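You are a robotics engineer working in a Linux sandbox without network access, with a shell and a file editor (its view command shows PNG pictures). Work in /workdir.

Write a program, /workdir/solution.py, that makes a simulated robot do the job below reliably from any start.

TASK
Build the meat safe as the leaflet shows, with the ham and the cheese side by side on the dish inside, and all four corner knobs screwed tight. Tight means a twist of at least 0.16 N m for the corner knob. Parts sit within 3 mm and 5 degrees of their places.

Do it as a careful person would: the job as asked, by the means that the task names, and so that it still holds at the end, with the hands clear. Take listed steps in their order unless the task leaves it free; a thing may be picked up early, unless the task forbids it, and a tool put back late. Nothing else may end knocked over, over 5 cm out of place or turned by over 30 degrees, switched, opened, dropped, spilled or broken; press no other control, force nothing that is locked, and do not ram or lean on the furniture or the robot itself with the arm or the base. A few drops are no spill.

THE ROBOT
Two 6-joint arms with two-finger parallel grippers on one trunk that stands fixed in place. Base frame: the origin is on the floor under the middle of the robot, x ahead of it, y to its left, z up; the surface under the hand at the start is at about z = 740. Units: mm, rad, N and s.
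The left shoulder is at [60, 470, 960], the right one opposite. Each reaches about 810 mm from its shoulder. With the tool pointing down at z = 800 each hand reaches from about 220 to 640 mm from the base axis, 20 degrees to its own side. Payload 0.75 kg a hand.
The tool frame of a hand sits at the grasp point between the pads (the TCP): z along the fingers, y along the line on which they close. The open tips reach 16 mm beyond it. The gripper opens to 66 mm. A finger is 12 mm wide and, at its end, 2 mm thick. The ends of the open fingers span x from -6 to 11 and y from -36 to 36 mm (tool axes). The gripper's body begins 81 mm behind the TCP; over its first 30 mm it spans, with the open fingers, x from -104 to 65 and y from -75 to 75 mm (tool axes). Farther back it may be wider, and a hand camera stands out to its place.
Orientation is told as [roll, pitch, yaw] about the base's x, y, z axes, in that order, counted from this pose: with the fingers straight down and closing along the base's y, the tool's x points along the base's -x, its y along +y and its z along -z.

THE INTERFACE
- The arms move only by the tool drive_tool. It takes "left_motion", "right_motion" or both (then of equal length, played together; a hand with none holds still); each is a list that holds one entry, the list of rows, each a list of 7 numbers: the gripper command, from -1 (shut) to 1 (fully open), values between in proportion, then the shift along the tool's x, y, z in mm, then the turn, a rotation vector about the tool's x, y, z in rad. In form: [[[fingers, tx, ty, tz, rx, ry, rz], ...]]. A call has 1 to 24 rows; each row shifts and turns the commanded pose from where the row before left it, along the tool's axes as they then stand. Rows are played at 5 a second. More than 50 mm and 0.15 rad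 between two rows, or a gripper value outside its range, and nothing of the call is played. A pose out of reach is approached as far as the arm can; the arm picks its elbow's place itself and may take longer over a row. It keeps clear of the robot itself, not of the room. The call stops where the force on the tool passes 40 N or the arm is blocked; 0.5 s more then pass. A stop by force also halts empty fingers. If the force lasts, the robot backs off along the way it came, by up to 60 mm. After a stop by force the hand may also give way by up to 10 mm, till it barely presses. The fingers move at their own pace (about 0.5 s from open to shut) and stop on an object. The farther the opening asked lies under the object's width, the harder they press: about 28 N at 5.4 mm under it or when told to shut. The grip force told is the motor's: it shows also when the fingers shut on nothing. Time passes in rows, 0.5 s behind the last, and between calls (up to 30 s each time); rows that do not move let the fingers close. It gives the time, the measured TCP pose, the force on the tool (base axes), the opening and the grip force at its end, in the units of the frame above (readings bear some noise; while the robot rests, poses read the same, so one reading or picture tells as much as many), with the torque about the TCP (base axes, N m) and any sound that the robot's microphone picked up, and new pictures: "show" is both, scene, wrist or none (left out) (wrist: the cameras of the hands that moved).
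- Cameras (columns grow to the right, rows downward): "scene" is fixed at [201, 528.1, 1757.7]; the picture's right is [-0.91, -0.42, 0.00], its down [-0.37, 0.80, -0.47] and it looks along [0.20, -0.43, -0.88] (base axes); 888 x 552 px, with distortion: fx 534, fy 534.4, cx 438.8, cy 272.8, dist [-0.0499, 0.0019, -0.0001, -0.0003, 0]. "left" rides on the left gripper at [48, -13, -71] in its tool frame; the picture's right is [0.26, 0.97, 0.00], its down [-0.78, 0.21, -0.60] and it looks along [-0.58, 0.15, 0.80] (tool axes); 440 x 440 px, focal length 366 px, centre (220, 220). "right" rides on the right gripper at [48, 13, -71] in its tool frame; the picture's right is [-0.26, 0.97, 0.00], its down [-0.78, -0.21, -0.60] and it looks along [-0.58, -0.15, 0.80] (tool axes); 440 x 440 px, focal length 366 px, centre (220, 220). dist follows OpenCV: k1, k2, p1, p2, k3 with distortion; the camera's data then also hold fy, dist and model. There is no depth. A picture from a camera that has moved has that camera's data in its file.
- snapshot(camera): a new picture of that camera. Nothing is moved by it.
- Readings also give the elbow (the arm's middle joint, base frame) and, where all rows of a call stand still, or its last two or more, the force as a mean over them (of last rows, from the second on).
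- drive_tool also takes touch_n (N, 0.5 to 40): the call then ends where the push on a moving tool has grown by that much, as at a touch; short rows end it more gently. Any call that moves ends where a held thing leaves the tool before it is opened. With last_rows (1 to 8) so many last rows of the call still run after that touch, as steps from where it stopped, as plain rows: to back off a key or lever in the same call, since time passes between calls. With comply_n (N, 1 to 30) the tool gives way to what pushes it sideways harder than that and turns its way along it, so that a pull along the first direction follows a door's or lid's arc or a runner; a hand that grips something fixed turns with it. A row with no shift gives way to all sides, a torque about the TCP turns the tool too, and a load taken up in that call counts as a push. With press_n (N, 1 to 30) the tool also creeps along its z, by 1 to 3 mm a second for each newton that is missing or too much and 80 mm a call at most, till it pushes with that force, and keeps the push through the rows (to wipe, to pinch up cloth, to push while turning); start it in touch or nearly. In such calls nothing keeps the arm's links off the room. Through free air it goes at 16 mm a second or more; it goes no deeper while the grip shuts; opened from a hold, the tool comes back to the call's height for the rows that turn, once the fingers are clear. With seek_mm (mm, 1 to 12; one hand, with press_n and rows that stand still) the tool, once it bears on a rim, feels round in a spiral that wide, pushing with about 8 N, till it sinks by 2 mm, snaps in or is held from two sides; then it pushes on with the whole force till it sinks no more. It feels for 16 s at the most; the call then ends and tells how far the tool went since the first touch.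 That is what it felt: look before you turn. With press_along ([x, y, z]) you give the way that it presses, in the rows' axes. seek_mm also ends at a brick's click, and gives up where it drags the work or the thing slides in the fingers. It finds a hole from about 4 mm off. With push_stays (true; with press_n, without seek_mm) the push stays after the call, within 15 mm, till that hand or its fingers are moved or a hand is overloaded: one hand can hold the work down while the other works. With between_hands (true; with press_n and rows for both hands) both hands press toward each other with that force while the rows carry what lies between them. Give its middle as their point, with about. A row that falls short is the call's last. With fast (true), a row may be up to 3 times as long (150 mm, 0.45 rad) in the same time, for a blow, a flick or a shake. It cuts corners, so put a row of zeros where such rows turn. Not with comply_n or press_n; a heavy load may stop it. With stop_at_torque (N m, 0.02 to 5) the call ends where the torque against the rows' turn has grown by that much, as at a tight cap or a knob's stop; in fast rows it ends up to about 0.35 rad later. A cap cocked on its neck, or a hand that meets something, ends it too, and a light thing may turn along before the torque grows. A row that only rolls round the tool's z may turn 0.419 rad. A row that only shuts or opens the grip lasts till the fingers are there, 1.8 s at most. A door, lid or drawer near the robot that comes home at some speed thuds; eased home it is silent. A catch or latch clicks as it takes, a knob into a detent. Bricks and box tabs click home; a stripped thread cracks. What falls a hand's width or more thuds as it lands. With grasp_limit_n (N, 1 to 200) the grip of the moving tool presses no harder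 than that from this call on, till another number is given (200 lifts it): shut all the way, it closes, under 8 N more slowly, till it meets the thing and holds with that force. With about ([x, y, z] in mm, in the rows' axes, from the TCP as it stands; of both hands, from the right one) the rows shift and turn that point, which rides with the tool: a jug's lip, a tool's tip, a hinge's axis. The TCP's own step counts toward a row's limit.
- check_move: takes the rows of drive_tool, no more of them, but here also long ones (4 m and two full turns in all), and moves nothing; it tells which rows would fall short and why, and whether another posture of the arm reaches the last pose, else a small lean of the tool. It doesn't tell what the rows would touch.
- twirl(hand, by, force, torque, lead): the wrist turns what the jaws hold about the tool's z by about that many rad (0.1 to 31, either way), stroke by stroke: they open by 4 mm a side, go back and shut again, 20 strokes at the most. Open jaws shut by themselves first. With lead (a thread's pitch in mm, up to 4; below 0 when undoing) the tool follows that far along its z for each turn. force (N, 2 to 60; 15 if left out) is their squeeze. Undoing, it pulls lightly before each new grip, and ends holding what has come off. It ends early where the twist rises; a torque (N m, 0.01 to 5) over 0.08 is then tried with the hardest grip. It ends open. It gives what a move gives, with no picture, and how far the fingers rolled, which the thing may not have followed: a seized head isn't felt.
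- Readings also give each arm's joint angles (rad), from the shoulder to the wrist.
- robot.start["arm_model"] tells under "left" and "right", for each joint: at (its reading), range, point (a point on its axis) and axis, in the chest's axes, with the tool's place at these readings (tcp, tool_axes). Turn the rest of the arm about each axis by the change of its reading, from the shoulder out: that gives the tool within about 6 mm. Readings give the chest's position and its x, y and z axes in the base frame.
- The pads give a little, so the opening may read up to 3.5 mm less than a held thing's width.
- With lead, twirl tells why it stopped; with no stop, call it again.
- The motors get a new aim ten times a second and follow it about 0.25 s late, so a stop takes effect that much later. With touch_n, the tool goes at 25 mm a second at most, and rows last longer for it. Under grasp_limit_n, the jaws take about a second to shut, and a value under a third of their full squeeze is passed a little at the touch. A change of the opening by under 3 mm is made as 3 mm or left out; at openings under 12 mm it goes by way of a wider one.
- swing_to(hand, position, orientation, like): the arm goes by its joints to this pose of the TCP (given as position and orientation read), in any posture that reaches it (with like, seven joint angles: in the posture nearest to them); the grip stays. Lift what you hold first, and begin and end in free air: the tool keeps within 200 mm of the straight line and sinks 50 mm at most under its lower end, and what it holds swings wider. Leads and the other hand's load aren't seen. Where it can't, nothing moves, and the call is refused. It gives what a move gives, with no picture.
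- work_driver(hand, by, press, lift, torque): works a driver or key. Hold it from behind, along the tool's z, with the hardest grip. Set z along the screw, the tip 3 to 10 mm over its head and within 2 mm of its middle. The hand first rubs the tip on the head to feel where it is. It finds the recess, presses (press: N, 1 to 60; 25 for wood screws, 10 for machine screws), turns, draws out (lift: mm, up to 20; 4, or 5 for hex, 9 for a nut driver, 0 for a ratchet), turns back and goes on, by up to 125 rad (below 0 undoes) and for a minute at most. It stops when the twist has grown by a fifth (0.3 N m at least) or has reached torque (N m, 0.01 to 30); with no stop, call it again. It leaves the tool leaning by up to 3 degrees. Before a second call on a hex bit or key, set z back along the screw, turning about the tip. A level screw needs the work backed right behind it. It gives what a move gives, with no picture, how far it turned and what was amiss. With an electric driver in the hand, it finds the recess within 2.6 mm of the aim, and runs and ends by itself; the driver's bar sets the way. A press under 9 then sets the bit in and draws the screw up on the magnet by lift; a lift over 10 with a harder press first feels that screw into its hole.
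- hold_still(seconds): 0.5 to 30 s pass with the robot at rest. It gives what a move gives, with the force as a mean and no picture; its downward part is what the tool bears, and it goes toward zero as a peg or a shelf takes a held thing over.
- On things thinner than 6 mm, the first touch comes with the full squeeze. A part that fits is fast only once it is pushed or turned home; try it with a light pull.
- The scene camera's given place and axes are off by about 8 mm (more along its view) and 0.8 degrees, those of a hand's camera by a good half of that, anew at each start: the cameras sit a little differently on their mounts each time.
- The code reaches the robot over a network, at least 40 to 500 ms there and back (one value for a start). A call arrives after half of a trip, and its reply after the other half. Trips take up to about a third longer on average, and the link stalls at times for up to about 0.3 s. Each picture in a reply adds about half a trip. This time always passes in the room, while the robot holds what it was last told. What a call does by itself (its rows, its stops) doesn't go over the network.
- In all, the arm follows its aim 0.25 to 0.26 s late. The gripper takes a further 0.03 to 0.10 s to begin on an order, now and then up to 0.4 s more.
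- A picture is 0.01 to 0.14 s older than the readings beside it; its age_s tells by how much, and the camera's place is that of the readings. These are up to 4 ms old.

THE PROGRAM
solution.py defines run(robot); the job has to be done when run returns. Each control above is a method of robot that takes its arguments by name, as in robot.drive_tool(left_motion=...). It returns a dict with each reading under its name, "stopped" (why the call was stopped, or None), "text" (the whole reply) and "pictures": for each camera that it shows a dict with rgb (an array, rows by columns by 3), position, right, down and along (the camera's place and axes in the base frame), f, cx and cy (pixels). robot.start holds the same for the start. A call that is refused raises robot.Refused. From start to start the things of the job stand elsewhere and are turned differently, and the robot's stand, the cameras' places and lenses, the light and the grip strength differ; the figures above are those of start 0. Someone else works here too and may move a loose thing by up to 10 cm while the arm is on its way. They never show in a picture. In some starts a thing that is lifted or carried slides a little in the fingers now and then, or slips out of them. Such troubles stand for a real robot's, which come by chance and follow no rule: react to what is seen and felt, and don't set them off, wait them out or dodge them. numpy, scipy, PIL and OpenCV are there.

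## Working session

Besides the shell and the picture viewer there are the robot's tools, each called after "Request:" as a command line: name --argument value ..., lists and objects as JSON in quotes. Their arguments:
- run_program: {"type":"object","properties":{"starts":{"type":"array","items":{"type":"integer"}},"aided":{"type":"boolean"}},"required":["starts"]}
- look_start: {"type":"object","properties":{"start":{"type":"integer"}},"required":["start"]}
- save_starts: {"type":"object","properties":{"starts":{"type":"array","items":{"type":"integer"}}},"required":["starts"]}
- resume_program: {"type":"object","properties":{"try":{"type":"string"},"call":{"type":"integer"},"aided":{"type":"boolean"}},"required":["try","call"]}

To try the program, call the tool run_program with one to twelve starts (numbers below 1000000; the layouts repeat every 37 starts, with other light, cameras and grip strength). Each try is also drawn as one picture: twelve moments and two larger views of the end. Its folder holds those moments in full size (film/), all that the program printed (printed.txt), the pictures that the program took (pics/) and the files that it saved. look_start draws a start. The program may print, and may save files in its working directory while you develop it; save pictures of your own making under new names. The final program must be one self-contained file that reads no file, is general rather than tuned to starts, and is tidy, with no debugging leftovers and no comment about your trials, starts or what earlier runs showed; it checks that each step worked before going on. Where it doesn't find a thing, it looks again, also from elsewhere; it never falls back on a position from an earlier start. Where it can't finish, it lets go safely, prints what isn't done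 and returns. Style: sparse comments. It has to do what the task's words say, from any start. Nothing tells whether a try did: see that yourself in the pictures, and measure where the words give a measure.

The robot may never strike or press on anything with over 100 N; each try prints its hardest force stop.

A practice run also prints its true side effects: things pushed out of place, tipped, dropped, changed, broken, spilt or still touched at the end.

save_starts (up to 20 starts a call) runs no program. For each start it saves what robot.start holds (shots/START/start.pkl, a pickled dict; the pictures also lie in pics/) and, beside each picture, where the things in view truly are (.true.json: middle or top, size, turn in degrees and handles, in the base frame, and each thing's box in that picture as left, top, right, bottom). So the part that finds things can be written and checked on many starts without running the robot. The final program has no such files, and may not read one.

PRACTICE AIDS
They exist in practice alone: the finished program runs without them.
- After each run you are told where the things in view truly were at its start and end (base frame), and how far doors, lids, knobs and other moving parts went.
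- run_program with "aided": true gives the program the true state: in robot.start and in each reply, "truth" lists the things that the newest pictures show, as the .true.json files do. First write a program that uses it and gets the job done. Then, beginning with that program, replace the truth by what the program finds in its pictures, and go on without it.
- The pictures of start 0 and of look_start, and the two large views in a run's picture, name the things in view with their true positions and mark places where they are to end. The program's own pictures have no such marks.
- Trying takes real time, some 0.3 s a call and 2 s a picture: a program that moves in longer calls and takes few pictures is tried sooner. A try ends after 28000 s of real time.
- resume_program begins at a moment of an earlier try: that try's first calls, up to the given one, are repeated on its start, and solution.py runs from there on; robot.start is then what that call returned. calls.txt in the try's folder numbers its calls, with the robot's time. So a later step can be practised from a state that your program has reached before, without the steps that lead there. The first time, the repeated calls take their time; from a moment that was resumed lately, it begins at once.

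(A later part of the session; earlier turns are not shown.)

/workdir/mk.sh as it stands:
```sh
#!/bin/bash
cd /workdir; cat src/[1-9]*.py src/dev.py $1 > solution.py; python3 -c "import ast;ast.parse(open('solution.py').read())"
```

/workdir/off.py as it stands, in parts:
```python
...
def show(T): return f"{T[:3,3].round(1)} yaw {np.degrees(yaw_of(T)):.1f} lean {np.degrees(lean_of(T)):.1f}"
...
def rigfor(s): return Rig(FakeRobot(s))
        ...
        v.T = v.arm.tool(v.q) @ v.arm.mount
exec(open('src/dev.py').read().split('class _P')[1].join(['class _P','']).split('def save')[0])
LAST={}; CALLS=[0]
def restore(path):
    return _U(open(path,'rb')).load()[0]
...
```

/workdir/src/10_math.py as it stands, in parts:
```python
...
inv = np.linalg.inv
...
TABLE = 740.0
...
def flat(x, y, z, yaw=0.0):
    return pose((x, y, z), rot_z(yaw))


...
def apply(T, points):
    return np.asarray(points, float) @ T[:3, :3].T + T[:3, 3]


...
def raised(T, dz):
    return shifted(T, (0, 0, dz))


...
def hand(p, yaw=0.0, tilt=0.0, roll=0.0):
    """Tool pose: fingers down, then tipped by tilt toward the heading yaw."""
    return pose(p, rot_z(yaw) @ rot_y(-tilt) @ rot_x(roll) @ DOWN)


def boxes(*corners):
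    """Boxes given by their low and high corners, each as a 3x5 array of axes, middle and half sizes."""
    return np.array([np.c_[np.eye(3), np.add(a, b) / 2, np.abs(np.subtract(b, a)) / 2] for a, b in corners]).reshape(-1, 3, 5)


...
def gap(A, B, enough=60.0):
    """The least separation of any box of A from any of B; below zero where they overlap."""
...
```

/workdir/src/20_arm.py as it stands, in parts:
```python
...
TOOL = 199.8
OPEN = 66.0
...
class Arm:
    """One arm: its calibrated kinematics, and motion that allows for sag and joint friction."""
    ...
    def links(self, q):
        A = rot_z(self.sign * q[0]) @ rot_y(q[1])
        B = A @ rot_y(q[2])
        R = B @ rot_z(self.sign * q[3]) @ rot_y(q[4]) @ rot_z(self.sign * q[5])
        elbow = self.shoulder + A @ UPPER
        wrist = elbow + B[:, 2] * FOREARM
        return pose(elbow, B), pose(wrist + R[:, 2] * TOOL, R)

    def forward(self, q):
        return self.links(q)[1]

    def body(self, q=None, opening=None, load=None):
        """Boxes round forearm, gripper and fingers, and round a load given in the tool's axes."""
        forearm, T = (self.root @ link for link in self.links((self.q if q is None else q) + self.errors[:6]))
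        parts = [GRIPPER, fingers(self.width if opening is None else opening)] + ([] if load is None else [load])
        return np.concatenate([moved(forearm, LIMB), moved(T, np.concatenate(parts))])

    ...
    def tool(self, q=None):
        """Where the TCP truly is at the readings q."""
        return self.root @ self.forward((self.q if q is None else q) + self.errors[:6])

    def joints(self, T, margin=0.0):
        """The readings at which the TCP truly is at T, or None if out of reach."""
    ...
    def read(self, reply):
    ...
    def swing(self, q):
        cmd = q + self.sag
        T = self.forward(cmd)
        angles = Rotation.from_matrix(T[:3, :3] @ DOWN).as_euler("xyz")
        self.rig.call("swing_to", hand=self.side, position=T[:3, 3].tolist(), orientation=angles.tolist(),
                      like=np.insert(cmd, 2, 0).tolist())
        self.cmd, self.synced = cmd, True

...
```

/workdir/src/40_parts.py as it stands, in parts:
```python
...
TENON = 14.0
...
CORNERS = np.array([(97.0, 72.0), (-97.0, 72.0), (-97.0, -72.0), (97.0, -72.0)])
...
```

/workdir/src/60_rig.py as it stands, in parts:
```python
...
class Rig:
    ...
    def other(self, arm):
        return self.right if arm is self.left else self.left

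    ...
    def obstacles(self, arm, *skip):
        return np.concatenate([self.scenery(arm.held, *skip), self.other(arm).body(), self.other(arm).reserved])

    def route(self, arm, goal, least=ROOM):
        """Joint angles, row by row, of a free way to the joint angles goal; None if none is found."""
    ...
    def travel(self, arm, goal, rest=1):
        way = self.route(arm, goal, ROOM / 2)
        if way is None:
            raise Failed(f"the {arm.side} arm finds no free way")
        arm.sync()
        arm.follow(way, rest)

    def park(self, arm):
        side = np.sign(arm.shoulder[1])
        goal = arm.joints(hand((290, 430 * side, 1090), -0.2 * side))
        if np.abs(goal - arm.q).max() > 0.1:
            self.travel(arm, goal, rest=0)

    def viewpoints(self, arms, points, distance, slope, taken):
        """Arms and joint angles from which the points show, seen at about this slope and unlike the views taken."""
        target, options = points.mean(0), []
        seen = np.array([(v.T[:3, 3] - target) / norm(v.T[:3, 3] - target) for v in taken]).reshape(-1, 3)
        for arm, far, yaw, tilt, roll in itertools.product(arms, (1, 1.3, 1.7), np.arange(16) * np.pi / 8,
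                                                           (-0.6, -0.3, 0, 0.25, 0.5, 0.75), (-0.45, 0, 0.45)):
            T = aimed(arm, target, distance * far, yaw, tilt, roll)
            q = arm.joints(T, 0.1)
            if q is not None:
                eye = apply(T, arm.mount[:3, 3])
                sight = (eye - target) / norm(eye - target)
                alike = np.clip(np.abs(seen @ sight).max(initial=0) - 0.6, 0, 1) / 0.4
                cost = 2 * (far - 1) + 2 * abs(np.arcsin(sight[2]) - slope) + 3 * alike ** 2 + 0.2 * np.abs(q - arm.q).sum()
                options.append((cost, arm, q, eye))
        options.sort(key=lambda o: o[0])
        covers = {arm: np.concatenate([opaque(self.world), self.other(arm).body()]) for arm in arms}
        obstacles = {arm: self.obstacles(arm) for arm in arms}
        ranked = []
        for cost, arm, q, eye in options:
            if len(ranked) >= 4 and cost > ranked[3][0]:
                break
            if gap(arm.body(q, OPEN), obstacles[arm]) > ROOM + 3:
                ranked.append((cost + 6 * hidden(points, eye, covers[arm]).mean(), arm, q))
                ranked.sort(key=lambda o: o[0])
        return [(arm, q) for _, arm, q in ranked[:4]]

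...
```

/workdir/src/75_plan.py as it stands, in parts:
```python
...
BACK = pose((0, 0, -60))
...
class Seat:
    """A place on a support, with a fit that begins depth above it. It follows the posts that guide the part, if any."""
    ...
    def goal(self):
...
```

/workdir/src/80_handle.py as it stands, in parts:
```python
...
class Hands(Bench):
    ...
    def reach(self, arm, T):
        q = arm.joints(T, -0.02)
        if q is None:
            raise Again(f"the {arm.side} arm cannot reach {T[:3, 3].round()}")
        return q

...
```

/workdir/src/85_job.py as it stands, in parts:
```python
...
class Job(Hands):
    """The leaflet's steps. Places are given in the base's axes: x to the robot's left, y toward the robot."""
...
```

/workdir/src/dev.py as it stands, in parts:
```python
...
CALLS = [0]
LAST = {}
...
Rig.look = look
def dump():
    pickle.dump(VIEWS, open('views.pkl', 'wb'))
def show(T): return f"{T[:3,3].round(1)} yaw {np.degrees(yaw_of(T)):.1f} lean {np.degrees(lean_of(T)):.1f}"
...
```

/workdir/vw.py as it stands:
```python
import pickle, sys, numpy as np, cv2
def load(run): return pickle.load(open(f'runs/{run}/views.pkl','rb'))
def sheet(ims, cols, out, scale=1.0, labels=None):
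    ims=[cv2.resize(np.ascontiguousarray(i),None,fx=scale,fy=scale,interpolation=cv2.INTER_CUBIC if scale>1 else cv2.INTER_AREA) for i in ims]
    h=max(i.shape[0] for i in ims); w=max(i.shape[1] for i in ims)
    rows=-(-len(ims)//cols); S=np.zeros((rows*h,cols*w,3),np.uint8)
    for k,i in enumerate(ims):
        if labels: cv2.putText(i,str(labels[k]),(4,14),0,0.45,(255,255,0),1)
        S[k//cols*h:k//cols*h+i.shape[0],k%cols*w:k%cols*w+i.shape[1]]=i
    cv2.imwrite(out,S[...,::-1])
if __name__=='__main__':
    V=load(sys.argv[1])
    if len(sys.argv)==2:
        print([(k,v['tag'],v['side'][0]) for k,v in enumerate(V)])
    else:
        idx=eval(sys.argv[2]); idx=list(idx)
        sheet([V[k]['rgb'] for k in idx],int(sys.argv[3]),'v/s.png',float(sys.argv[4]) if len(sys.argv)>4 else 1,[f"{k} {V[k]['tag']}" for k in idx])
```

```bash
cd /workdir && sed -n '/CHECKPOINT survey/,$p' runs/017_start25/printed.txt | cut -c1-200 | sed -n '18,130p' | grep -v refind
```

```text
   sits? across 0.9 up 0.6 turn 0.8
   study dish [52, 53] share 1.00 of 116 moved [ 0.2   0.14 -0.33 -0.24 -0.33 -0.17] base 157/157 [ 0.16  0.1  -0.01]
   sits? across 0.9 up 0.4 turn 1.0
CHECKPOINT set_dish call 170 clock None cpu 44
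PLAN ham right 0.6 tilt 11 [ 0.  0. 29.]   call 170
   shut 48.6 miss [-0.38 -0.17  0.67  0.01  0.06  0.15]
   study ham [56] share 0.69 of 44 moved [ 0.08 -0.91  1.85 -0.95  0.74 -0.48]
   study ham [57, 58, 59] share 0.71 of 108 moved [ 1.14  0.11  9.57  0.28  1.2  -0.09] base 166/187 [ 0.31  0.06 -0.07]
   try 0 10:-4.9(0.9) 7:-1.8(0.6) 4:-3.6(1.0) 4:-0.6(0.6) 0:+2.8(1.8) -3:+2.6(1.9) [-0.4 -1.   0.6]
   study ham [60, 61] share 0.68 of 68 moved [ 0.36 -0.09 -0.27 -0.22 -0.06  0.45] base 77/91 [-0.12  0.03  0.07]
   sits? across 1.6 up -0.5 turn 0.6
   study ham [62, 63] share 0.73 of 92 moved [ 0.15 -0.15  0.06  0.07 -1.06 -0.22] base 155/158 [-0.07 -0.04  0.02]
   sits? across 1.5 up -0.4 turn 0.6
CHECKPOINT set_ham call 207 clock None cpu 47
PLAN cheese right 0.3 tilt 20 [ 0.  0. 27.]   call 207
   shut 54.0 miss [ 1.04  0.02  0.07 -0.13  0.25  0.31]
   study cheese [66] share 0.86 of 35 moved [-0.34 -0.28  0.68 -0.09 -0.69 -0.18]
   study cheese [67, 68, 69] share 0.83 of 93 moved [ 2.54 -0.33  4.71 -0.01  0.11  0.45] base 249/258 [ 0.36 -0.24  0.02]
   try 0 10:+0.5(0.8) 7:+0.6(0.6) 4:+0.6(0.5) 4:+1.8(1.7) 3:+1.8(0.8) 0:+2.3(2.8) -3:+3.8(2.3) [-0.5 -3.   3.9]
   study cheese [70, 71] share 0.93 of 30 moved [ 0.47  0.24  0.03  0.2  -0.93 -0.2 ] base 92/138 [-1.04  1.9  -1.04]
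   sits? across 5.1 up 1.4 turn 1.3
   try 1 10:-0.2(1.1) 7:+1.5(1.8) 4:+0.1(0.7) 4:+0.7(1.8) 3:-0.3(0.8) 0:+0.8(0.5) -3:+3.4(2.6) [1.3 1.4 4.4]
   study cheese [72, 73] share 0.90 of 29 moved [-0.55 -0.07  0.34  0.31 -0.69 -0.15] base 101/137 [-0.4   0.12 -0.15]
   sits? across 2.5 up 1.3 turn 1.3
   study cheese [74, 75] share 0.93 of 58 moved [ 0.36 -0.51 -0.06 -0.74 -1.42  0.48] base 205/221 [ 1.15 -1.69  1.07]
   sits? across 0.7 up 1.9 turn 2.7
CHECKPOINT set_cheese call 252 clock None cpu 50
PLAN post right 1.7 tilt 40 [  0.   0. 106.]   call 252
   shut 25.1 miss [-0.49  0.02  0.96 -0.23 -0.07 -0.07]
   study post [78] share 0.80 of 89 moved [-1.58 -0.27  0.78 -0.33  0.94  0.18]
   study post [79, 80, 81] share 0.85 of 389 moved [ 1.57 -0.1  -0.9   0.31 -0.84  0.26] base 133/136 [-0.25 -0.43  0.11]
   try 0 24:-1.2(5.0) 21:-0.5(3.8) 18:+0.8(1.7) 18:+0.6(2.9) 17:+0.3(3.9) 16:+0.7(3.4) 14:+2.4(2.2) 11:+5.3(3.9) [-2.  -1.2  5.7]
   try 1 24:-0.2(3.0) 21:-0.2(3.2) 18:+0.4(1.9) 18:+0.3(2.0) 17:+0.3(1.7) 16:+1.0(2.7) 14:+2.3(2.7) 11:+5.3(2.5) [-1.3 -0.6  7. ]
   study post [82, 83] share 0.87 of 264 moved [-0.9  -0.08  0.61 -0.5   0.89  0.01] base 62/62 [ 0.25 -0.1   0.11]
   try 2 24:+2.2(3.4) 21:-0.6(1.3) 18:-0.1(0.9) 18:-1.1(0.9) 14:-0.8(1.2) 11:-0.5(1.2) 8:+0.0(1.2) 5:+0.1(1.1) 2:+0.6(1.2) -1:+1.5(1.3) -3:+3.3(1.7) [ 0.2 -1.   5.3]
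   study post [84, 85] share 0.86 of 242 moved [-0.73  1.01  0.17  0.38  0.45 -0.17] base 42/45 [ 0.29 -0.33 -0.13]
   sits? across 0.6 up 0.6 turn 0.4
   study post [86, 87] share 0.86 of 375 moved [ 0.26 -0.18  0.14  0.32 -0.55 -0.05] base 42/46 [0.19 0.28 0.  ]
   sits? across 0.6 up 0.8 turn 0.7
CHECKPOINT set_post_2 call 312 clock None cpu 53
PLAN post left 0.1 tilt 11 [  0.   0. 106.]   call 312
   shut 25.3 miss [-0.62 -1.03  0.89  0.18 -0.14  0.16]
   study post [90] share 0.81 of 89 moved [-0.44 -0.06  0.16 -0.35  0.28  0.5 ]
   study post [91, 92, 93] share 0.77 of 475 moved [ 0.54  0.32 -0.52 -0.02 -0.33 -0.45] base 121/153 [-0.63  0.85 -0.1 ]
   try 0 24:-0.2(1.0) 21:+2.6(1.2) 18:+1.3(0.9) 18:-3.1(0.4) 14:-0.7(0.3) 11:+1.2(1.9) 8:+0.0(1.1) 5:+2.7(0.8) 2:+1.7(1.1) -1:+1.6(1.4) -3:+3.7(1.2) [-3.1  4.2  1. ]
   study post [94, 95] share 0.82 of 267 moved [-0.02  0.71  0.13  0.08 -0.07  0.1 ] base 39/64 [-0.55 -0.36 -0.08]
   sits? across 0.8 up 1.0 turn 0.4
   study post [96, 97] share 0.87 of 310 moved [ 1.07 -1.07 -0.19 -0.23 -0.49  0.35] base 50/78 [0.3  0.28 0.08]
   sits? across 0.4 up 0.7 turn 0.4
CHECKPOINT set_post_3 call 353 clock None cpu 61
PLAN post left 0.7 tilt 34 [  0.   0. 106.]   call 353
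   shut 25.1 miss [-0.83 -0.62 -0.37  0.17  0.08 -0.07]
   study post [100] share 0.69 of 91 moved [-0.14 -0.01  0.46  0.03  0.69  0.03]
   study post [101, 102, 103] share 0.69 of 289 moved [ 0.56  0.2   0.03 -0.01 -0.72  0.3 ] base 137/165 [0.84 0.22 0.23]
   try 0 24:-3.1(4.1) 21:-2.2(1.4) 18:-0.0(0.5) 18:-1.0(0.7) 14:-3.0(1.9) 11:-2.1(1.9) 8:-2.4(1.9) 5:-1.6(2.5) 2:-1.4(2.0) -1:+1.5(0.9) -3:+3.5(0.7) [-0.8  2.   5.2]
   study post [104, 105] share 0.81 of 216 moved [-0.02 -0.33  0.08  0.16  0.16  0.31] base 52/67 [-0.08 -0.14  0.18]
   sits? across 0.9 up 0.6 turn 0.3
   study post [106, 107] share 0.83 of 265 moved [-0.01  0.1  -0.   -0.22 -0.11 -0.21] base 57/71 [-0.14 -0.11 -0.16]
   sits? across 0.8 up 0.6 turn 0.2
CHECKPOINT set_post_1 call 397 clock None cpu 72
PLAN post left 0.0 tilt 0 [  0.   0. 106.]   call 397
   shut 25.3 miss [ 0.6  -0.29 -0.59  0.11 -0.06 -0.11]
   study post [110] share 0.68 of 78 moved [ 0.29  0.01 -0.16 -0.14  0.04 -0.03]
   study post [111] share 0.75 of 77 moved [-0.01  0.06 -0.07  0.08  0.53  0.09] base 49/56 [ 0.2  -0.29 -0.16]
   try 0 24:-1.4(1.0) 21:-0.4(1.3) 18:-2.1(1.0) 18:-0.8(1.3) 17:+0.8(0.7) 14:+2.3(2.6) 11:+5.2(3.2) [-0.7 -0.9 11.6]
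   try 1 24:-0.0(0.9) 21:+1.3(1.8) 18:-1.5(1.6) 18:-2.1(0.2) 14:+0.9(0.5) 11:-1.3(1.3) 8:-0.7(1.2) 5:-0.3(0.8) 2:-0.0(0.9) -1:+1.5(0.6) -3:+3.3(0.9) [-0.4  1.2 10.9]
   study post [112, 113] share 0.64 of 118 moved [-2.03 -0.47  0.02 -0.28  1.04  0.86] base 70/79 [-0.27 -0.43  0.1 ]
   sits? across 2.0 up 0.6 turn 1.2
   study post [114, 115] share 0.72 of 150 moved [-2.82 -0.54 -0.52 -0.19  1.48 -0.42] base 123/136 [ 0.01 -0.   -0.  ]
   sits? across 4.9 up 0.3 turn 2.6
PLAN post left 0.0 tilt 0 [  0.   0. 106.]   call 438
   shut 25.3 miss [ 0.07 -0.07  0.28  0.29  0.15 -0.39]
   study post [118] share 0.61 of 78 moved [ 1.86 -1.35 -3.86  0.71 -2.18 -0.56]
   study post [119] share 0.53 of 75 moved [ 1.98 -0.83  0.13  1.64  3.63 -1.48] base 46/52 [-0.18 -0.17 -0.06]
   try 0 24:-1.3(2.9) 21:+0.5(0.4) 18:+1.2(1.2) 18:+2.1(1.2) 17:+2.7(1.6) 16:+3.0(2.6) 14:+5.5(3.8) [ 1.2 -2.6 12.4]
   try 1 24:+0.1(0.4) 21:+2.2(0.3) 18:+1.1(1.3) 18:+2.1(2.0) 17:+2.5(1.9) 16:+3.0(2.1) 14:+5.5(3.1) [ 1.4 -1.7  9.3]
   study post [120, 121] share 0.57 of 119 moved [-3.43  1.82  4.07 -1.85 -2.49  0.11] base 98/114 [ 0.15  0.56 -0.  ]
   try 2 24:-0.1(0.8) 21:+2.1(1.8) 18:-1.7(0.3) 18:-0.7(0.9) 14:+0.5(0.7) 11:-0.2(1.1) 8:-0.6(1.1) 5:-0.7(0.9) 2:-0.9(0.7) -1:+0.5(0.5) -3:+2.5(0.7) [0.6 2.1 8.1]
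   study post [122, 123] share 0.47 of 105 moved [-4.76 -3.56 -0.93 -1.59  1.98  2.24] base 68/77 [-0.43 -0.29 -0.06]
   sits? across 6.2 up -0.8 turn 3.3
   try 3 24:-1.0(1.7) 21:-1.5(0.6) 18:+2.2(0.6) 18:+1.8(3.3) 17:-1.2(2.7) 16:-1.5(1.2) 14:+0.5(0.4) 11:+3.5(1.0) 8:+6.4(3.0) [-1.   0.7 10.2]
   study post [124] share 0.49 of 80 moved [ 0.21 -0.32 -1.11  2.43  6.39 -1.59] base 40/52 [0.33 0.26 0.02]
   try 4 24:-0.3(1.4) 21:+1.3(0.8) 18:-2.2(0.7) 18:-1.5(0.9) 14:+1.6(1.8) 11:+4.1(2.2) [0.1 1.4 7.4]
   try 5 24:+2.3(3.2) 21:-0.6(1.1) 18:-0.9(0.7) 18:-1.2(0.5) 14:+1.3(2.2) 11:+4.5(5.2) [-0.1 -0.5 10.8]
   study post [125, 126] share 0.55 of 102 moved [-0.64  0.56 -1.89 -1.28 -0.58 -0.16] base 85/96 [-0.09 -0.17 -0.  ]
   try 6 24:+0.9(1.0) 21:+1.2(2.7) 18:-1.0(1.1) 18:+0.0(0.8) 14:+3.2(2.4) 11:+6.2(4.1) [ 0.4 -1.1 13.5]
   try 7 24:+1.5(1.6) 21:-0.4(0.5) 18:+0.3(0.2) 18:-0.1(1.0) 14:+3.2(3.5) 11:+6.2(3.8) [-1.6  0.1 10.3]
   study post [127] share 0.47 of 76 moved [ 1.02 -0.7  -1.12  2.21  5.44 -0.36] base 26/26 [ 0.25  0.14 -0.01]
   try 8 24:-0.6(1.7) 21:+1.9(1.8) 18:-0.4(0.5) 18:+0.6(0.1) 14:+3.9(1.7) 11:+7.2(3.9) [-1.2  1.6 10.7]
   try 9 24:+0.3(1.3) 21:-1.0(1.2) 18:+0.6(1.4) 18:+0.6(0.7) 14:+4.0(0.7) 11:+7.2(5.0) [-2.1  1.2  9.9]
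   study post [128, 129] share 0.49 of 83 moved [-1.43  0.72  1.89 -1.79  1.01  0.43] base 65/77 [-0.38  0.06  0.1 ]
   try 10 24:-0.3(1.0) 21:+2.2(2.3) 18:-1.8(1.4) 18:-0.8(1.3) 17:-0.3(1.0) 14:+2.6(1.5) 11:+5.5(1.9) [-2.5  4.1 10.9]
   try 11 24:+0.3(1.6) 21:-0.9(0.3) 18:-1.4(0.9) 18:-0.9(0.5) 14:+2.5(2.4) 11:+5.5(2.9) [-2.3  1.3  7.8]
FAILED the post does not go in
Traceback (most recent call last):
  File "solution.py", line 1559, in steps
    getattr(job, step[0])(*step[1:])
    ~~~~~~~~~~~~~~~~~~~~~^^^^^^^^^^^
  File "solution.py", line 1501, in set_post
```

```bash
cd /workdir && python3 vw.py 017_start25 "[101,102,111,112,113,114,115,120]" 4 1.0; cat > a3.py <<'E'
from off import *
import time
job=restore('runs/017_start25/ck_set_post_1.pkl')
V=load('017_start25')
job.left.q=V[111]['q']; job.right.q=V[112]['q']
print(show(job.right.tool()), show(job.left.tool()))
loose=[p for p in job.posts if p not in job.corners.values()][0]
seat=Seat(job.base, flat(*CORNERS[0],0,np.pi),TENON)
arm=job.left; arm.held=loose; loose.T=raised(seat.goal(),32); loose.grip=inv(arm.tool())@loose.T
last=seat.goal()@inv(loose.grip)
arm.reserved=np.concatenate([arm.body(job.reach(arm,T),44) for T in (last,last@BACK)])
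tips=loose.shape.tips
points = np.vstack([apply(loose.T, tips), apply(raised(seat.goal(), seat.depth + 1), tips)])
t=time.time()
vp=job.viewpoints([job.right],points,170+0.6*np.ptp(points,axis=0).max(),0.6,[])
print(time.time()-t)
for a,q in vp: print(show(a.tool(q)), q, gap(a.body(q,OPEN),job.obstacles(a)), job.route(a,q) is not None)
E
python3 a3.py
```

```text
[ 351.4 -216.9  819.6] yaw -22.4 lean 131.0 [298.5  48.3 906.4] yaw 92.7 lean 179.9
0.33373045921325684
```

View /workdir/v/s.png

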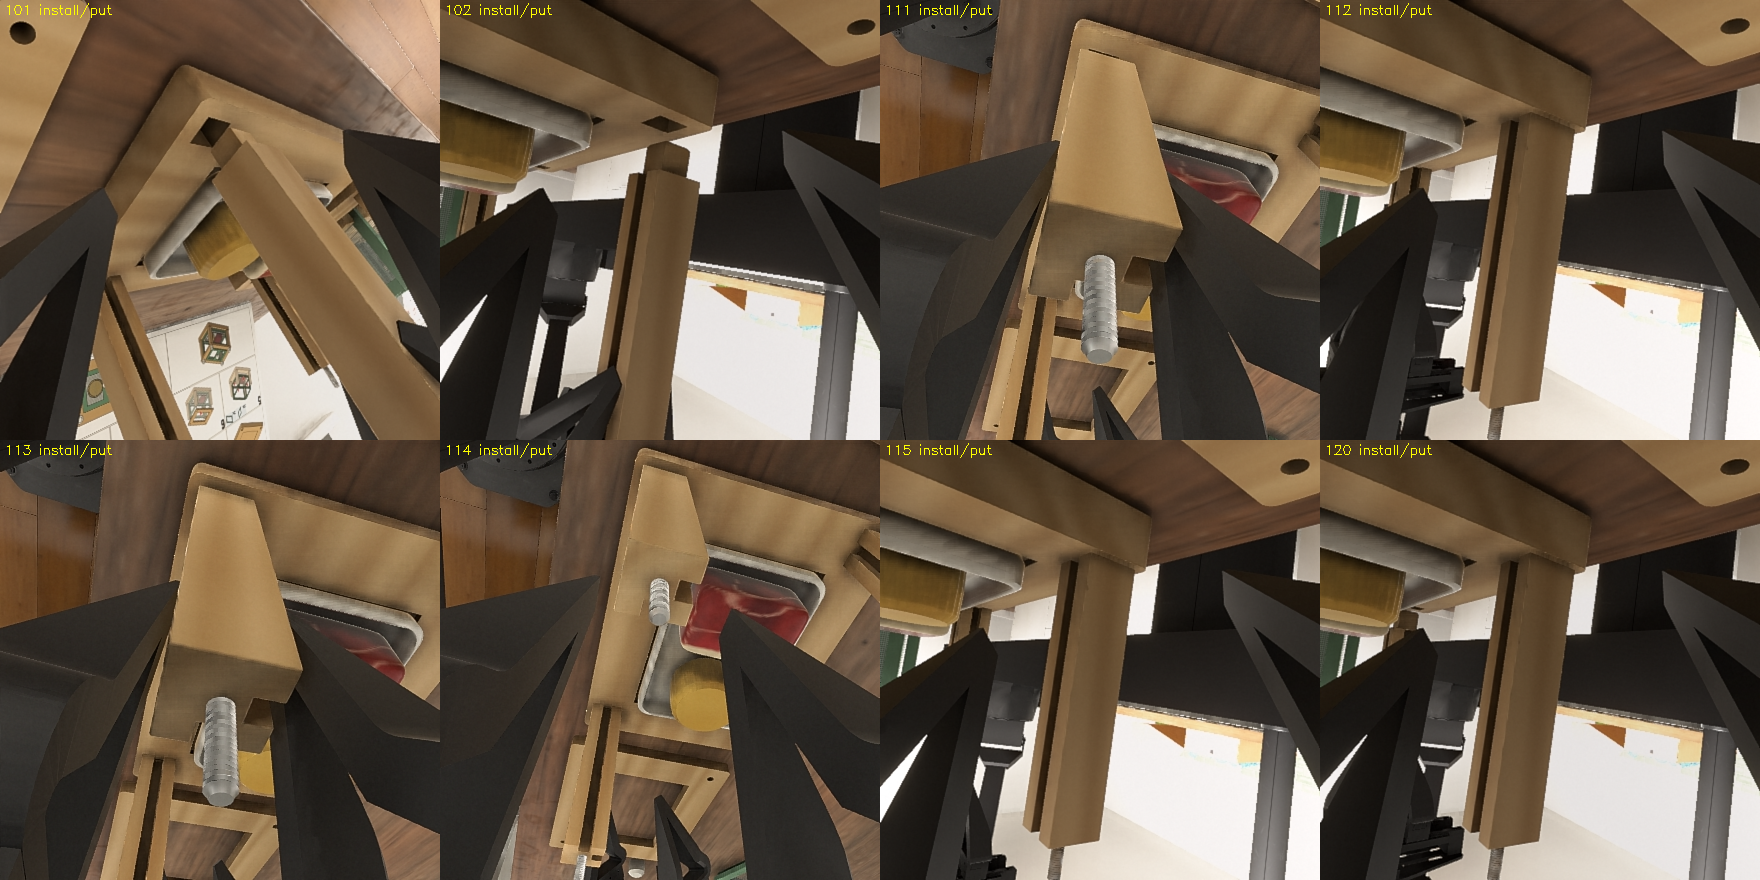

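```bash
cd /workdir && python3 - <<'E'
def sub(path, a, b, n=1):
    s=open(path).read()
    assert s.count(a)>=1, (path,a)
    open(path,'w').write(s.replace(a,b) if n==0 else s.replace(a,b,n))
sub('src/60_rig.py','(1, 1.3, 1.7), np.arange(16) * np.pi / 8,','(1, 1.3, 1.7, 2.2, 2.8), np.arange(16) * np.pi / 8,')
sub('src/dev.py','''def dump():
''','''SERVO = []
_follow = Arm.follow
def follow(self, way, rest=0, free=True):
    rec = dict(side=self.side, q0=self.q.copy(), cmd0=self.cmd.copy(), way=np.array(way), rest=rest, free=free, held=self.held and self.held.name, synced=self.synced, sag=self.sag.copy(), band=self.band.copy(),
               who=traceback.extract_stack()[-2].name, call=CALLS[0])
    _follow(self, way, rest, free)
    SERVO.append(dict(rec, q=self.q.copy(), cmd=self.cmd.copy(), force=self.force.copy()))
Arm.follow = follow
def dump():
    pickle.dump(SERVO, open('servo.pkl', 'wb'))
''')
E
python3 a3.py; cat m5.py | head -70
```

```text
[ 351.4 -216.9  819.6] yaw -22.4 lean 131.0 [298.5  48.3 906.4] yaw 92.7 lean 179.9
0.368666410446167
[ 396.6 -160.1  987.3] yaw -22.5 lean 150.7 [ 0.54  0.19  1.65  0.53  1.11 -2.36] 60.0 True
[ 299.5 -202.2  963.1] yaw -112.5 lean 142.2 [ 0.48  0.    2.05  0.76  1.14 -1.17] 49.1656367932314 True
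[ 342.9 -214.8  938.8] yaw -45.0 lean 142.2 [ 0.42  0.    2.14  0.84  0.86 -2.34] 56.36506053471292 True
[ 394.7 -182.8  963.1] yaw -90.0 lean 142.2 [ 0.43  0.43  1.43  0.64  1.54 -1.38] 33.34742530360111 True
from m3 import *
V=views('006_start0'); g=lambda n:tr(V[0],n); sh=lambda T:shifted(T,(6,5,0))
P=[Thing('p',post_shape(),sh(TT(t,762))) for t in g('post')]
vs=V[18:23]
M=scan(vs,P,P[1].T,12,rad(np.arange(-4,5,2)),2)[0]
for p in P: p.T=M@p.T
print(fit(vs,[resting(P,4,.03,height=2)]+[resting([p],.5,.02) for p in P],P,WIDE,camera=(1,1,1,.002,.002,.002)),[show(p.T) for p in P])
N=[Thing('n',panel_shape(t['size'][0]/2),sh(TT(t,748))) for t in g('panel')]
vs=V[21:27]
M=scan(vs,N,N[1].T,12,rad(np.arange(-4,5,2)),2)[0]
for p in N: p.T=M@p.T
print(fit(vs,[resting(N,4,.03,height=2)]+[Freedom([p],(1,.5,.3,.02,0,.005)) for p in N],N+P,WIDE,camera=(1,1,1,.002,.002,.002)),[show(p.T) for p in N])
PR=flat(*np.mean([p.T[:3,3] for p in P],0),0); NR=flat(*np.mean([p.T[:2,3] for p in N],0),762,yaw_of(N[0].T))
sheet([draw(V[20],P+N,scale=1.5),draw(V[25],P+N,scale=1.5),ortho(V[23],N[3].T@pose((0,0,62),rot_x(np.pi/2)),(80,80),ppm=4),ortho(V[22],PR,(130,40),ppm=2.5),ortho(V[25],NR,(80,120),ppm=2.7),ortho(V[18],PR,(130,40),ppm=2.5)],3,'v/a.png')
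```

```bash
cd /workdir && cat > exp7.py <<'E'

def run(robot):
    LAST['robot'] = robot
    job = Job(robot)
    rng = np.random.default_rng(3)
    for arm in job.arms:
        arm.swing(arm.joints(hand((290, 430 * np.sign(arm.shoulder[1]), 1090))))
    job.keep_out = boxes(((150, 0, TABLE), (900, 900, 915)), ((150, -900, TABLE), (900, 900, 800)), ((640, -900, TABLE), (900, 900, 1050)))
    for arm in job.arms:
        job.park(job.other(arm))
        n = 0
        while n < 14:
            p = np.array([rng.uniform(290, 550), rng.uniform(-250, 150) if arm.side == 'left' else rng.uniform(-400, 50), rng.uniform(860, 1000)])
            T = hand(p, rng.integers(4) * np.pi / 2, rng.choice([0, 0, .2, .5, .7]))
            qs = [arm.joints(raised(T, h), 0.06) for h in (0, -35)]
            if any(q is None for q in qs) or min(gap(arm.body(q), job.obstacles(arm)) for q in qs) < 25: continue
            n += 1
            job.travel(arm, qs[0])
            for h in (-8, -11, -14, -14, -14, -14, -17, -20, -23, -26, -14, -17, -20):
                arm.follow([arm.joints(raised(T, h))])
    dump()
E
./mk.sh exp7.py
```

```text
(no output)
```

Request:
run_program --starts '[25,9]' --aided true

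```text
start 25: the program ran to its end; ended at 458 s after 408 calls; force stops 0; side effects: none; picture: runs/018_start25/film.png
truly, at the start (base frame, mm): safe base middle [378.0, -47.0, 754.0], turned -88.0 degrees; larder dish middle [552.0, 8.0, 749.0], turned -91.0 degrees; piece of ham middle [574.0, -129.0, 759.0], turned -38.0 degrees; small cheese middle [650.0, -275.0, 758.0], turned -21.0 degrees; corner post middle [331.0, 140.0, 829.0], turned -95.0 degrees; corner post middle [391.0, 135.0, 829.0], turned 175.0 degrees; corner post middle [451.0, 130.0, 829.0], turned -95.0 degrees; corner post middle [510.0, 125.0, 829.0], turned -5.0 degrees; long mesh panel middle [369.0, 355.0, 810.0], turned 22.0 degrees; short mesh panel middle [387.0, 311.0, 810.0], turned 22.0 degrees; long mesh panel middle [405.0, 266.0, 810.0], turned 22.0 degrees; short mesh panel middle [424.0, 222.0, 810.0], turned 22.0 degrees; top frame middle [377.0, -331.0, 746.0], turned -89.0 degrees; mesh lid middle [638.0, -431.0, 759.0], turned 67.0 degrees; corner knob middle [366.0, -523.0, 750.0], turned -100.0 degrees; corner knob middle [442.0, -604.0, 750.0], turned -115.0 degrees
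truly, at the end (base frame, mm): safe base middle [378.0, -47.0, 754.0], turned -88.0 degrees; larder dish middle [552.0, 8.0, 749.0], turned -91.0 degrees; piece of ham middle [574.0, -129.0, 759.0], turned -38.0 degrees; small cheese middle [650.0, -275.0, 758.0], turned -21.0 degrees; corner post middle [331.0, 140.0, 829.0], turned -95.0 degrees; corner post middle [391.0, 135.0, 829.0], turned 175.0 degrees; corner post middle [451.0, 130.0, 829.0], turned -95.0 degrees; corner post middle [510.0, 125.0, 829.0], turned -5.0 degrees; long mesh panel middle [369.0, 355.0, 810.0], turned 22.0 degrees; short mesh panel middle [387.0, 311.0, 810.0], turned 22.0 degrees; long mesh panel middle [405.0, 266.0, 810.0], turned 22.0 degrees; short mesh panel middle [424.0, 222.0, 810.0], turned 22.0 degrees; top frame middle [377.0, -331.0, 746.0], turned -89.0 degrees; mesh lid middle [638.0, -431.0, 759.0], turned 67.0 degrees; corner knob middle [366.0, -523.0, 750.0], turned -100.0 degrees; corner knob middle [442.0, -604.0, 750.0], turned -115.0 degrees

start 9: the program ran to its end; ended at 608 s after 408 calls; force stops 0; side effects: none; picture: runs/018_start9/film.png
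truly, at the start (base frame, mm): safe base middle [479.0, -91.0, 754.0], turned -85.0 degrees; larder dish middle [663.0, -66.0, 749.0], turned 99.0 degrees; piece of ham middle [612.0, -271.0, 759.0], turned 96.0 degrees; small cheese middle [610.0, -367.0, 758.0], turned -3.0 degrees; corner post middle [388.0, 97.0, 829.0], turned -92.0 degrees; corner post middle [448.0, 96.0, 829.0], turned 178.0 degrees; corner post middle [508.0, 94.0, 829.0], turned -92.0 degrees; corner post middle [568.0, 93.0, 829.0], turned -2.0 degrees; long mesh panel middle [484.0, 326.0, 810.0], turned -17.0 degrees; short mesh panel middle [470.0, 280.0, 810.0], turned -17.0 degrees; long mesh panel middle [456.0, 234.0, 810.0], turned -17.0 degrees; short mesh panel middle [443.0, 188.0, 810.0], turned -17.0 degrees; top frame middle [448.0, -369.0, 746.0], turned -83.0 degrees; mesh lid middle [679.0, -573.0, 759.0], turned -78.0 degrees; corner knob middle [381.0, -529.0, 750.0], turned 66.0 degrees; corner knob middle [527.0, -666.0, 750.0], turned 56.0 degrees
truly, at the end (base frame, mm): safe base middle [479.0, -91.0, 754.0], turned -85.0 degrees; larder dish middle [663.0, -66.0, 749.0], turned 99.0 degrees; piece of ham middle [612.0, -271.0, 759.0], turned 96.0 degrees; small cheese middle [610.0, -367.0, 758.0], turned -3.0 degrees; corner post middle [388.0, 97.0, 829.0], turned -92.0 degrees; corner post middle [448.0, 96.0, 829.0], turned 178.0 degrees; corner post middle [508.0, 94.0, 829.0], turned -92.0 degrees; corner post middle [568.0, 93.0, 829.0], turned -2.0 degrees; long mesh panel middle [484.0, 326.0, 810.0], turned -17.0 degrees; short mesh panel middle [470.0, 280.0, 810.0], turned -17.0 degrees; long mesh panel middle [456.0, 234.0, 810.0], turned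 -17.0 degrees; short mesh panel middle [443.0, 188.0, 810.0], turned -17.0 degrees; top frame middle [448.0, -369.0, 746.0], turned -83.0 degrees; mesh lid middle [679.0, -573.0, 759.0], turned -78.0 degrees; corner knob middle [381.0, -529.0, 750.0], turned 66.0 degrees; corner knob middle [527.0, -666.0, 750.0], turned 56.0 degrees
```

```bash
cd /workdir && cat > s1.py <<'E'
from off import *
np.set_printoptions(precision=1)
for run in ('018_start25','018_start9'):
    S=pickle.load(open(f'runs/{run}/servo.pkl','rb'))
    rig=rigfor(int(run.split('start')[1]))
    for arm in rig.arms:
        D=[s for s in S if s['side']==arm.side]
        def levers(q):
            # gravity torque per joint of unit masses at elbow, wrist, tcp, and tool-x offset
            pts=lambda q:np.array([arm.links(q)[0][2,3],(arm.links(q)[1]@(0,0,-TOOL,1))[2],arm.links(q)[1][2,3],arm.links(q)[1][2,0]*100,arm.links(q)[1][2,1]*100])
            return np.array([(pts(q+1e-5*e)-pts(q))/1e-5 for e in np.eye(6)])/300
        L=np.array([levers(s['q']) for s in D])
        e=np.array([s['cmd']-s['q'] for s in D])*1e3; dq=np.array([s['q']-s['q0'] for s in D])*1e3
        err=np.array([arm.forward(s['q'])[:3,3]-arm.forward(s['way'][-1])[:3,3] for s in D]); small=np.array([len(s['way'])==1 for s in D])
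        tip=np.array([apply(arm.forward(s['q']),(0,0,120))-apply(arm.forward(s['way'][-1]),(0,0,120)) for s in D])
        print(run,arm.side,'rms tcp',np.sqrt((err[small]**2).mean(0)),'tip',np.sqrt((tip[small]**2).mean(0)),'joint err',np.sqrt((np.array([s['q']-s['way'][-1] for s in D])[small]**2).mean(0))*1e3)
        for j in range(6):
            m=(np.abs(dq[:,j])>1.5)
            sg=np.sign(dq[m,j])
            A0=np.c_[np.ones(m.sum()),sg]
            c0=np.linalg.lstsq(A0,e[m,j],rcond=None)[0]
            A1=np.c_[A0,L[m,j]]
            c1=np.linalg.solve(A1.T@A1+1e-2*np.eye(A1.shape[1]),A1.T@e[m,j])
            g=L[m,j]@c1[2:]+c1[0]
            A2=np.c_[A1,sg*np.abs(g)/10,sg*np.minimum(np.abs(dq[m,j]),20)/10]
            c2=np.linalg.solve(A2.T@A2+1e-2*np.eye(A2.shape[1]),A2.T@e[m,j])
            print('  j',j,m.sum(),c0,f'{(e[m,j]-A0@c0).std():.1f}','| grav',c1,f'{(e[m,j]-A1@c1).std():.1f}','| ',c2[[1,-2,-1]],f'{(e[m,j]-A2@c2).std():.1f}')
E
python3 s1.py
```

```text
018_start25 left rms tcp [0.6 0.6 1.5] tip [0.8 1.  1.6] joint err [0.9 2.4 4.9 2.5 4.3 3. ]
  j 0 30 [-2.1  4.9] 1.5 | grav [-2.   4.9  0.   0.   0.   0.   0. ] 1.5 |  [ 4.7  1.  -0. ] 1.5
  j 1 83 [-15.6  11.5] 4.8 | grav [-17.5  11.5  22.3 -20.8  10.6   2.9  -1. ] 4.3 |  [4.1 4.5 0.5] 4.2
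  j 2 162 [-16.5   6.9] 7.5 | grav [57.7  6.8  0.  79.2 -4.2 -6.8 -0.3] 7.3 |  [3.5 1.8 0.2] 7.3
  j 3 120 [1.3 1.7] 2.6 | grav [ 0.6  1.4  0.   0.  11.2 -2.   0. ] 2.1 |  [ 1.5  0.6 -0.3] 2.1
  j 4 182 [1.3 0.5] 5.3 | grav [ 2.4  0.4  0.   0.  17.   0.4 -1. ] 5.0 |  [ 1.7 -1.8 -0.7] 5.0
  j 5 111 [-1.1  2.8] 3.1 | grav [-0.7  2.7  0.   0.   0.  -6.7  5.8] 3.1 |  [ 2.3  3.6 -0. ] 3.1
018_start25 right rms tcp [0.6 0.6 1.2] tip [0.9 0.9 1.2] joint err [1.2 2.7 3.4 3.  3.3 3. ]
  j 0 57 [-1.   4.6] 1.8 | grav [-1.   4.6  0.   0.   0.   0.   0. ] 1.8 |  [4.  0.4 0.8] 1.7
  j 1 138 [-14.7  10.3] 3.4 | grav [-7.8 10.4  9.3  0.7  1.6 -0.7  1. ] 2.3 |  [ 3.6  4.9 -0.5] 2.0
  j 2 159 [-12.6   6.9] 4.0 | grav [ 0.8  6.9  0.  15.4 -0.8  0.4 -0.2] 4.0 |  [5.2 1.2 0.2] 3.9
  j 3 125 [1.5 2. ] 4.3 | grav [ 1.5  0.9  0.   0.  11.7 -3.2  2.2] 3.3 |  [0.1 0.3 1. ] 3.2
  j 4 176 [2.4 1.3] 4.1 | grav [ 1.5  1.2  0.  -0.  14.3  0.4 -1.7] 3.5 |  [ 1.6 -1.3 -0.1] 3.5
  j 5 141 [-0.2  3. ] 3.9 | grav [-0.2  3.   0.   0.   0.   3.1 -0.2] 3.9 |  [  2.5 -16.4   1. ] 3.9
018_start9 left rms tcp [0.5 0.5 1.5] tip [0.8 0.7 1.5] joint err [0.8 2.4 4.3 2.2 3.9 2.6]
  j 0 27 [0.9 5. ] 1.3 | grav [0.9 5.  0.  0.  0.  0.  0. ] 1.3 |  [4.7 0.4 0.3] 1.3
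  j 1 94 [-21.   11.5] 4.2 | grav [-9.3 11.4 16.1 -3.3  4.2 -0.   1.6] 3.3 |  [5.  3.1 0.1] 3.2
  j 2 175 [-9.   6.8] 4.9 | grav [45.7  6.7  0.  49.9  5.1  1.7 -2.9] 4.8 |  [ 7.  -0.3 -0. ] 4.8
  j 3 113 [-0.1  1.2] 3.0 | grav [-1.5  0.4  0.   0.  15.5 -3.2 -1.1] 2.2 |  [ 0.7 -1.3 -0.1] 2.2
  j 4 178 [0.6 1.5] 4.5 | grav [ 1.2  1.3  0.   0.   8.1 -2.8  4.8] 4.0 |  [ 2.1  1.  -0.7] 4.0
  j 5 119 [-0.3  3.8] 2.9 | grav [-0.3  3.8  0.   0.   0.  -0.9  0.7] 2.9 |  [ 3.4 -1.5  0.5] 2.9
018_start9 right rms tcp [0.6 0.6 1.1] tip [0.9 0.8 1.2] joint err [1.1 2.7 2.9 2.9 3.3 3.1]
  j 0 50 [-0.9  3.5] 1.7 | grav [-0.9  3.5  0.   0.   0.   0.   0. ] 1.7 |  [3.2 0.3 0.3] 1.7
  j 1 131 [-17.2  10.1] 3.2 | grav [-7.6 10.1  0.1  7.5 -0.5 -1.2  1.2] 2.7 |  [-3.3  8.1 -0.4] 2.3
  j 2 156 [-8.1  8.2] 3.3 | grav [ 0.2  8.2  0.   7.   2.  -1.5  0.1] 3.2 |  [ 4.1  5.8 -0.5] 3.2
  j 3 121 [1.2 2.3] 4.1 | grav [ 1.2  1.2  0.   0.  14.2 -2.5  0.5] 3.0 |  [ 1.1  1.  -0.2] 3.0
  j 4 178 [0.6 0.7] 3.7 | grav [ 0.3  0.7  0.   0.   7.5 -0.9  1.4] 3.5 |  [ 0.6  2.1 -0.1] 3.5
  j 5 125 [-0.4  4.1] 4.1 | grav [ 0.4  4.1  0.   0.   0.  -5.3 -7.4] 4.0 |  [3.1 1.9 1. ] 3.9
```

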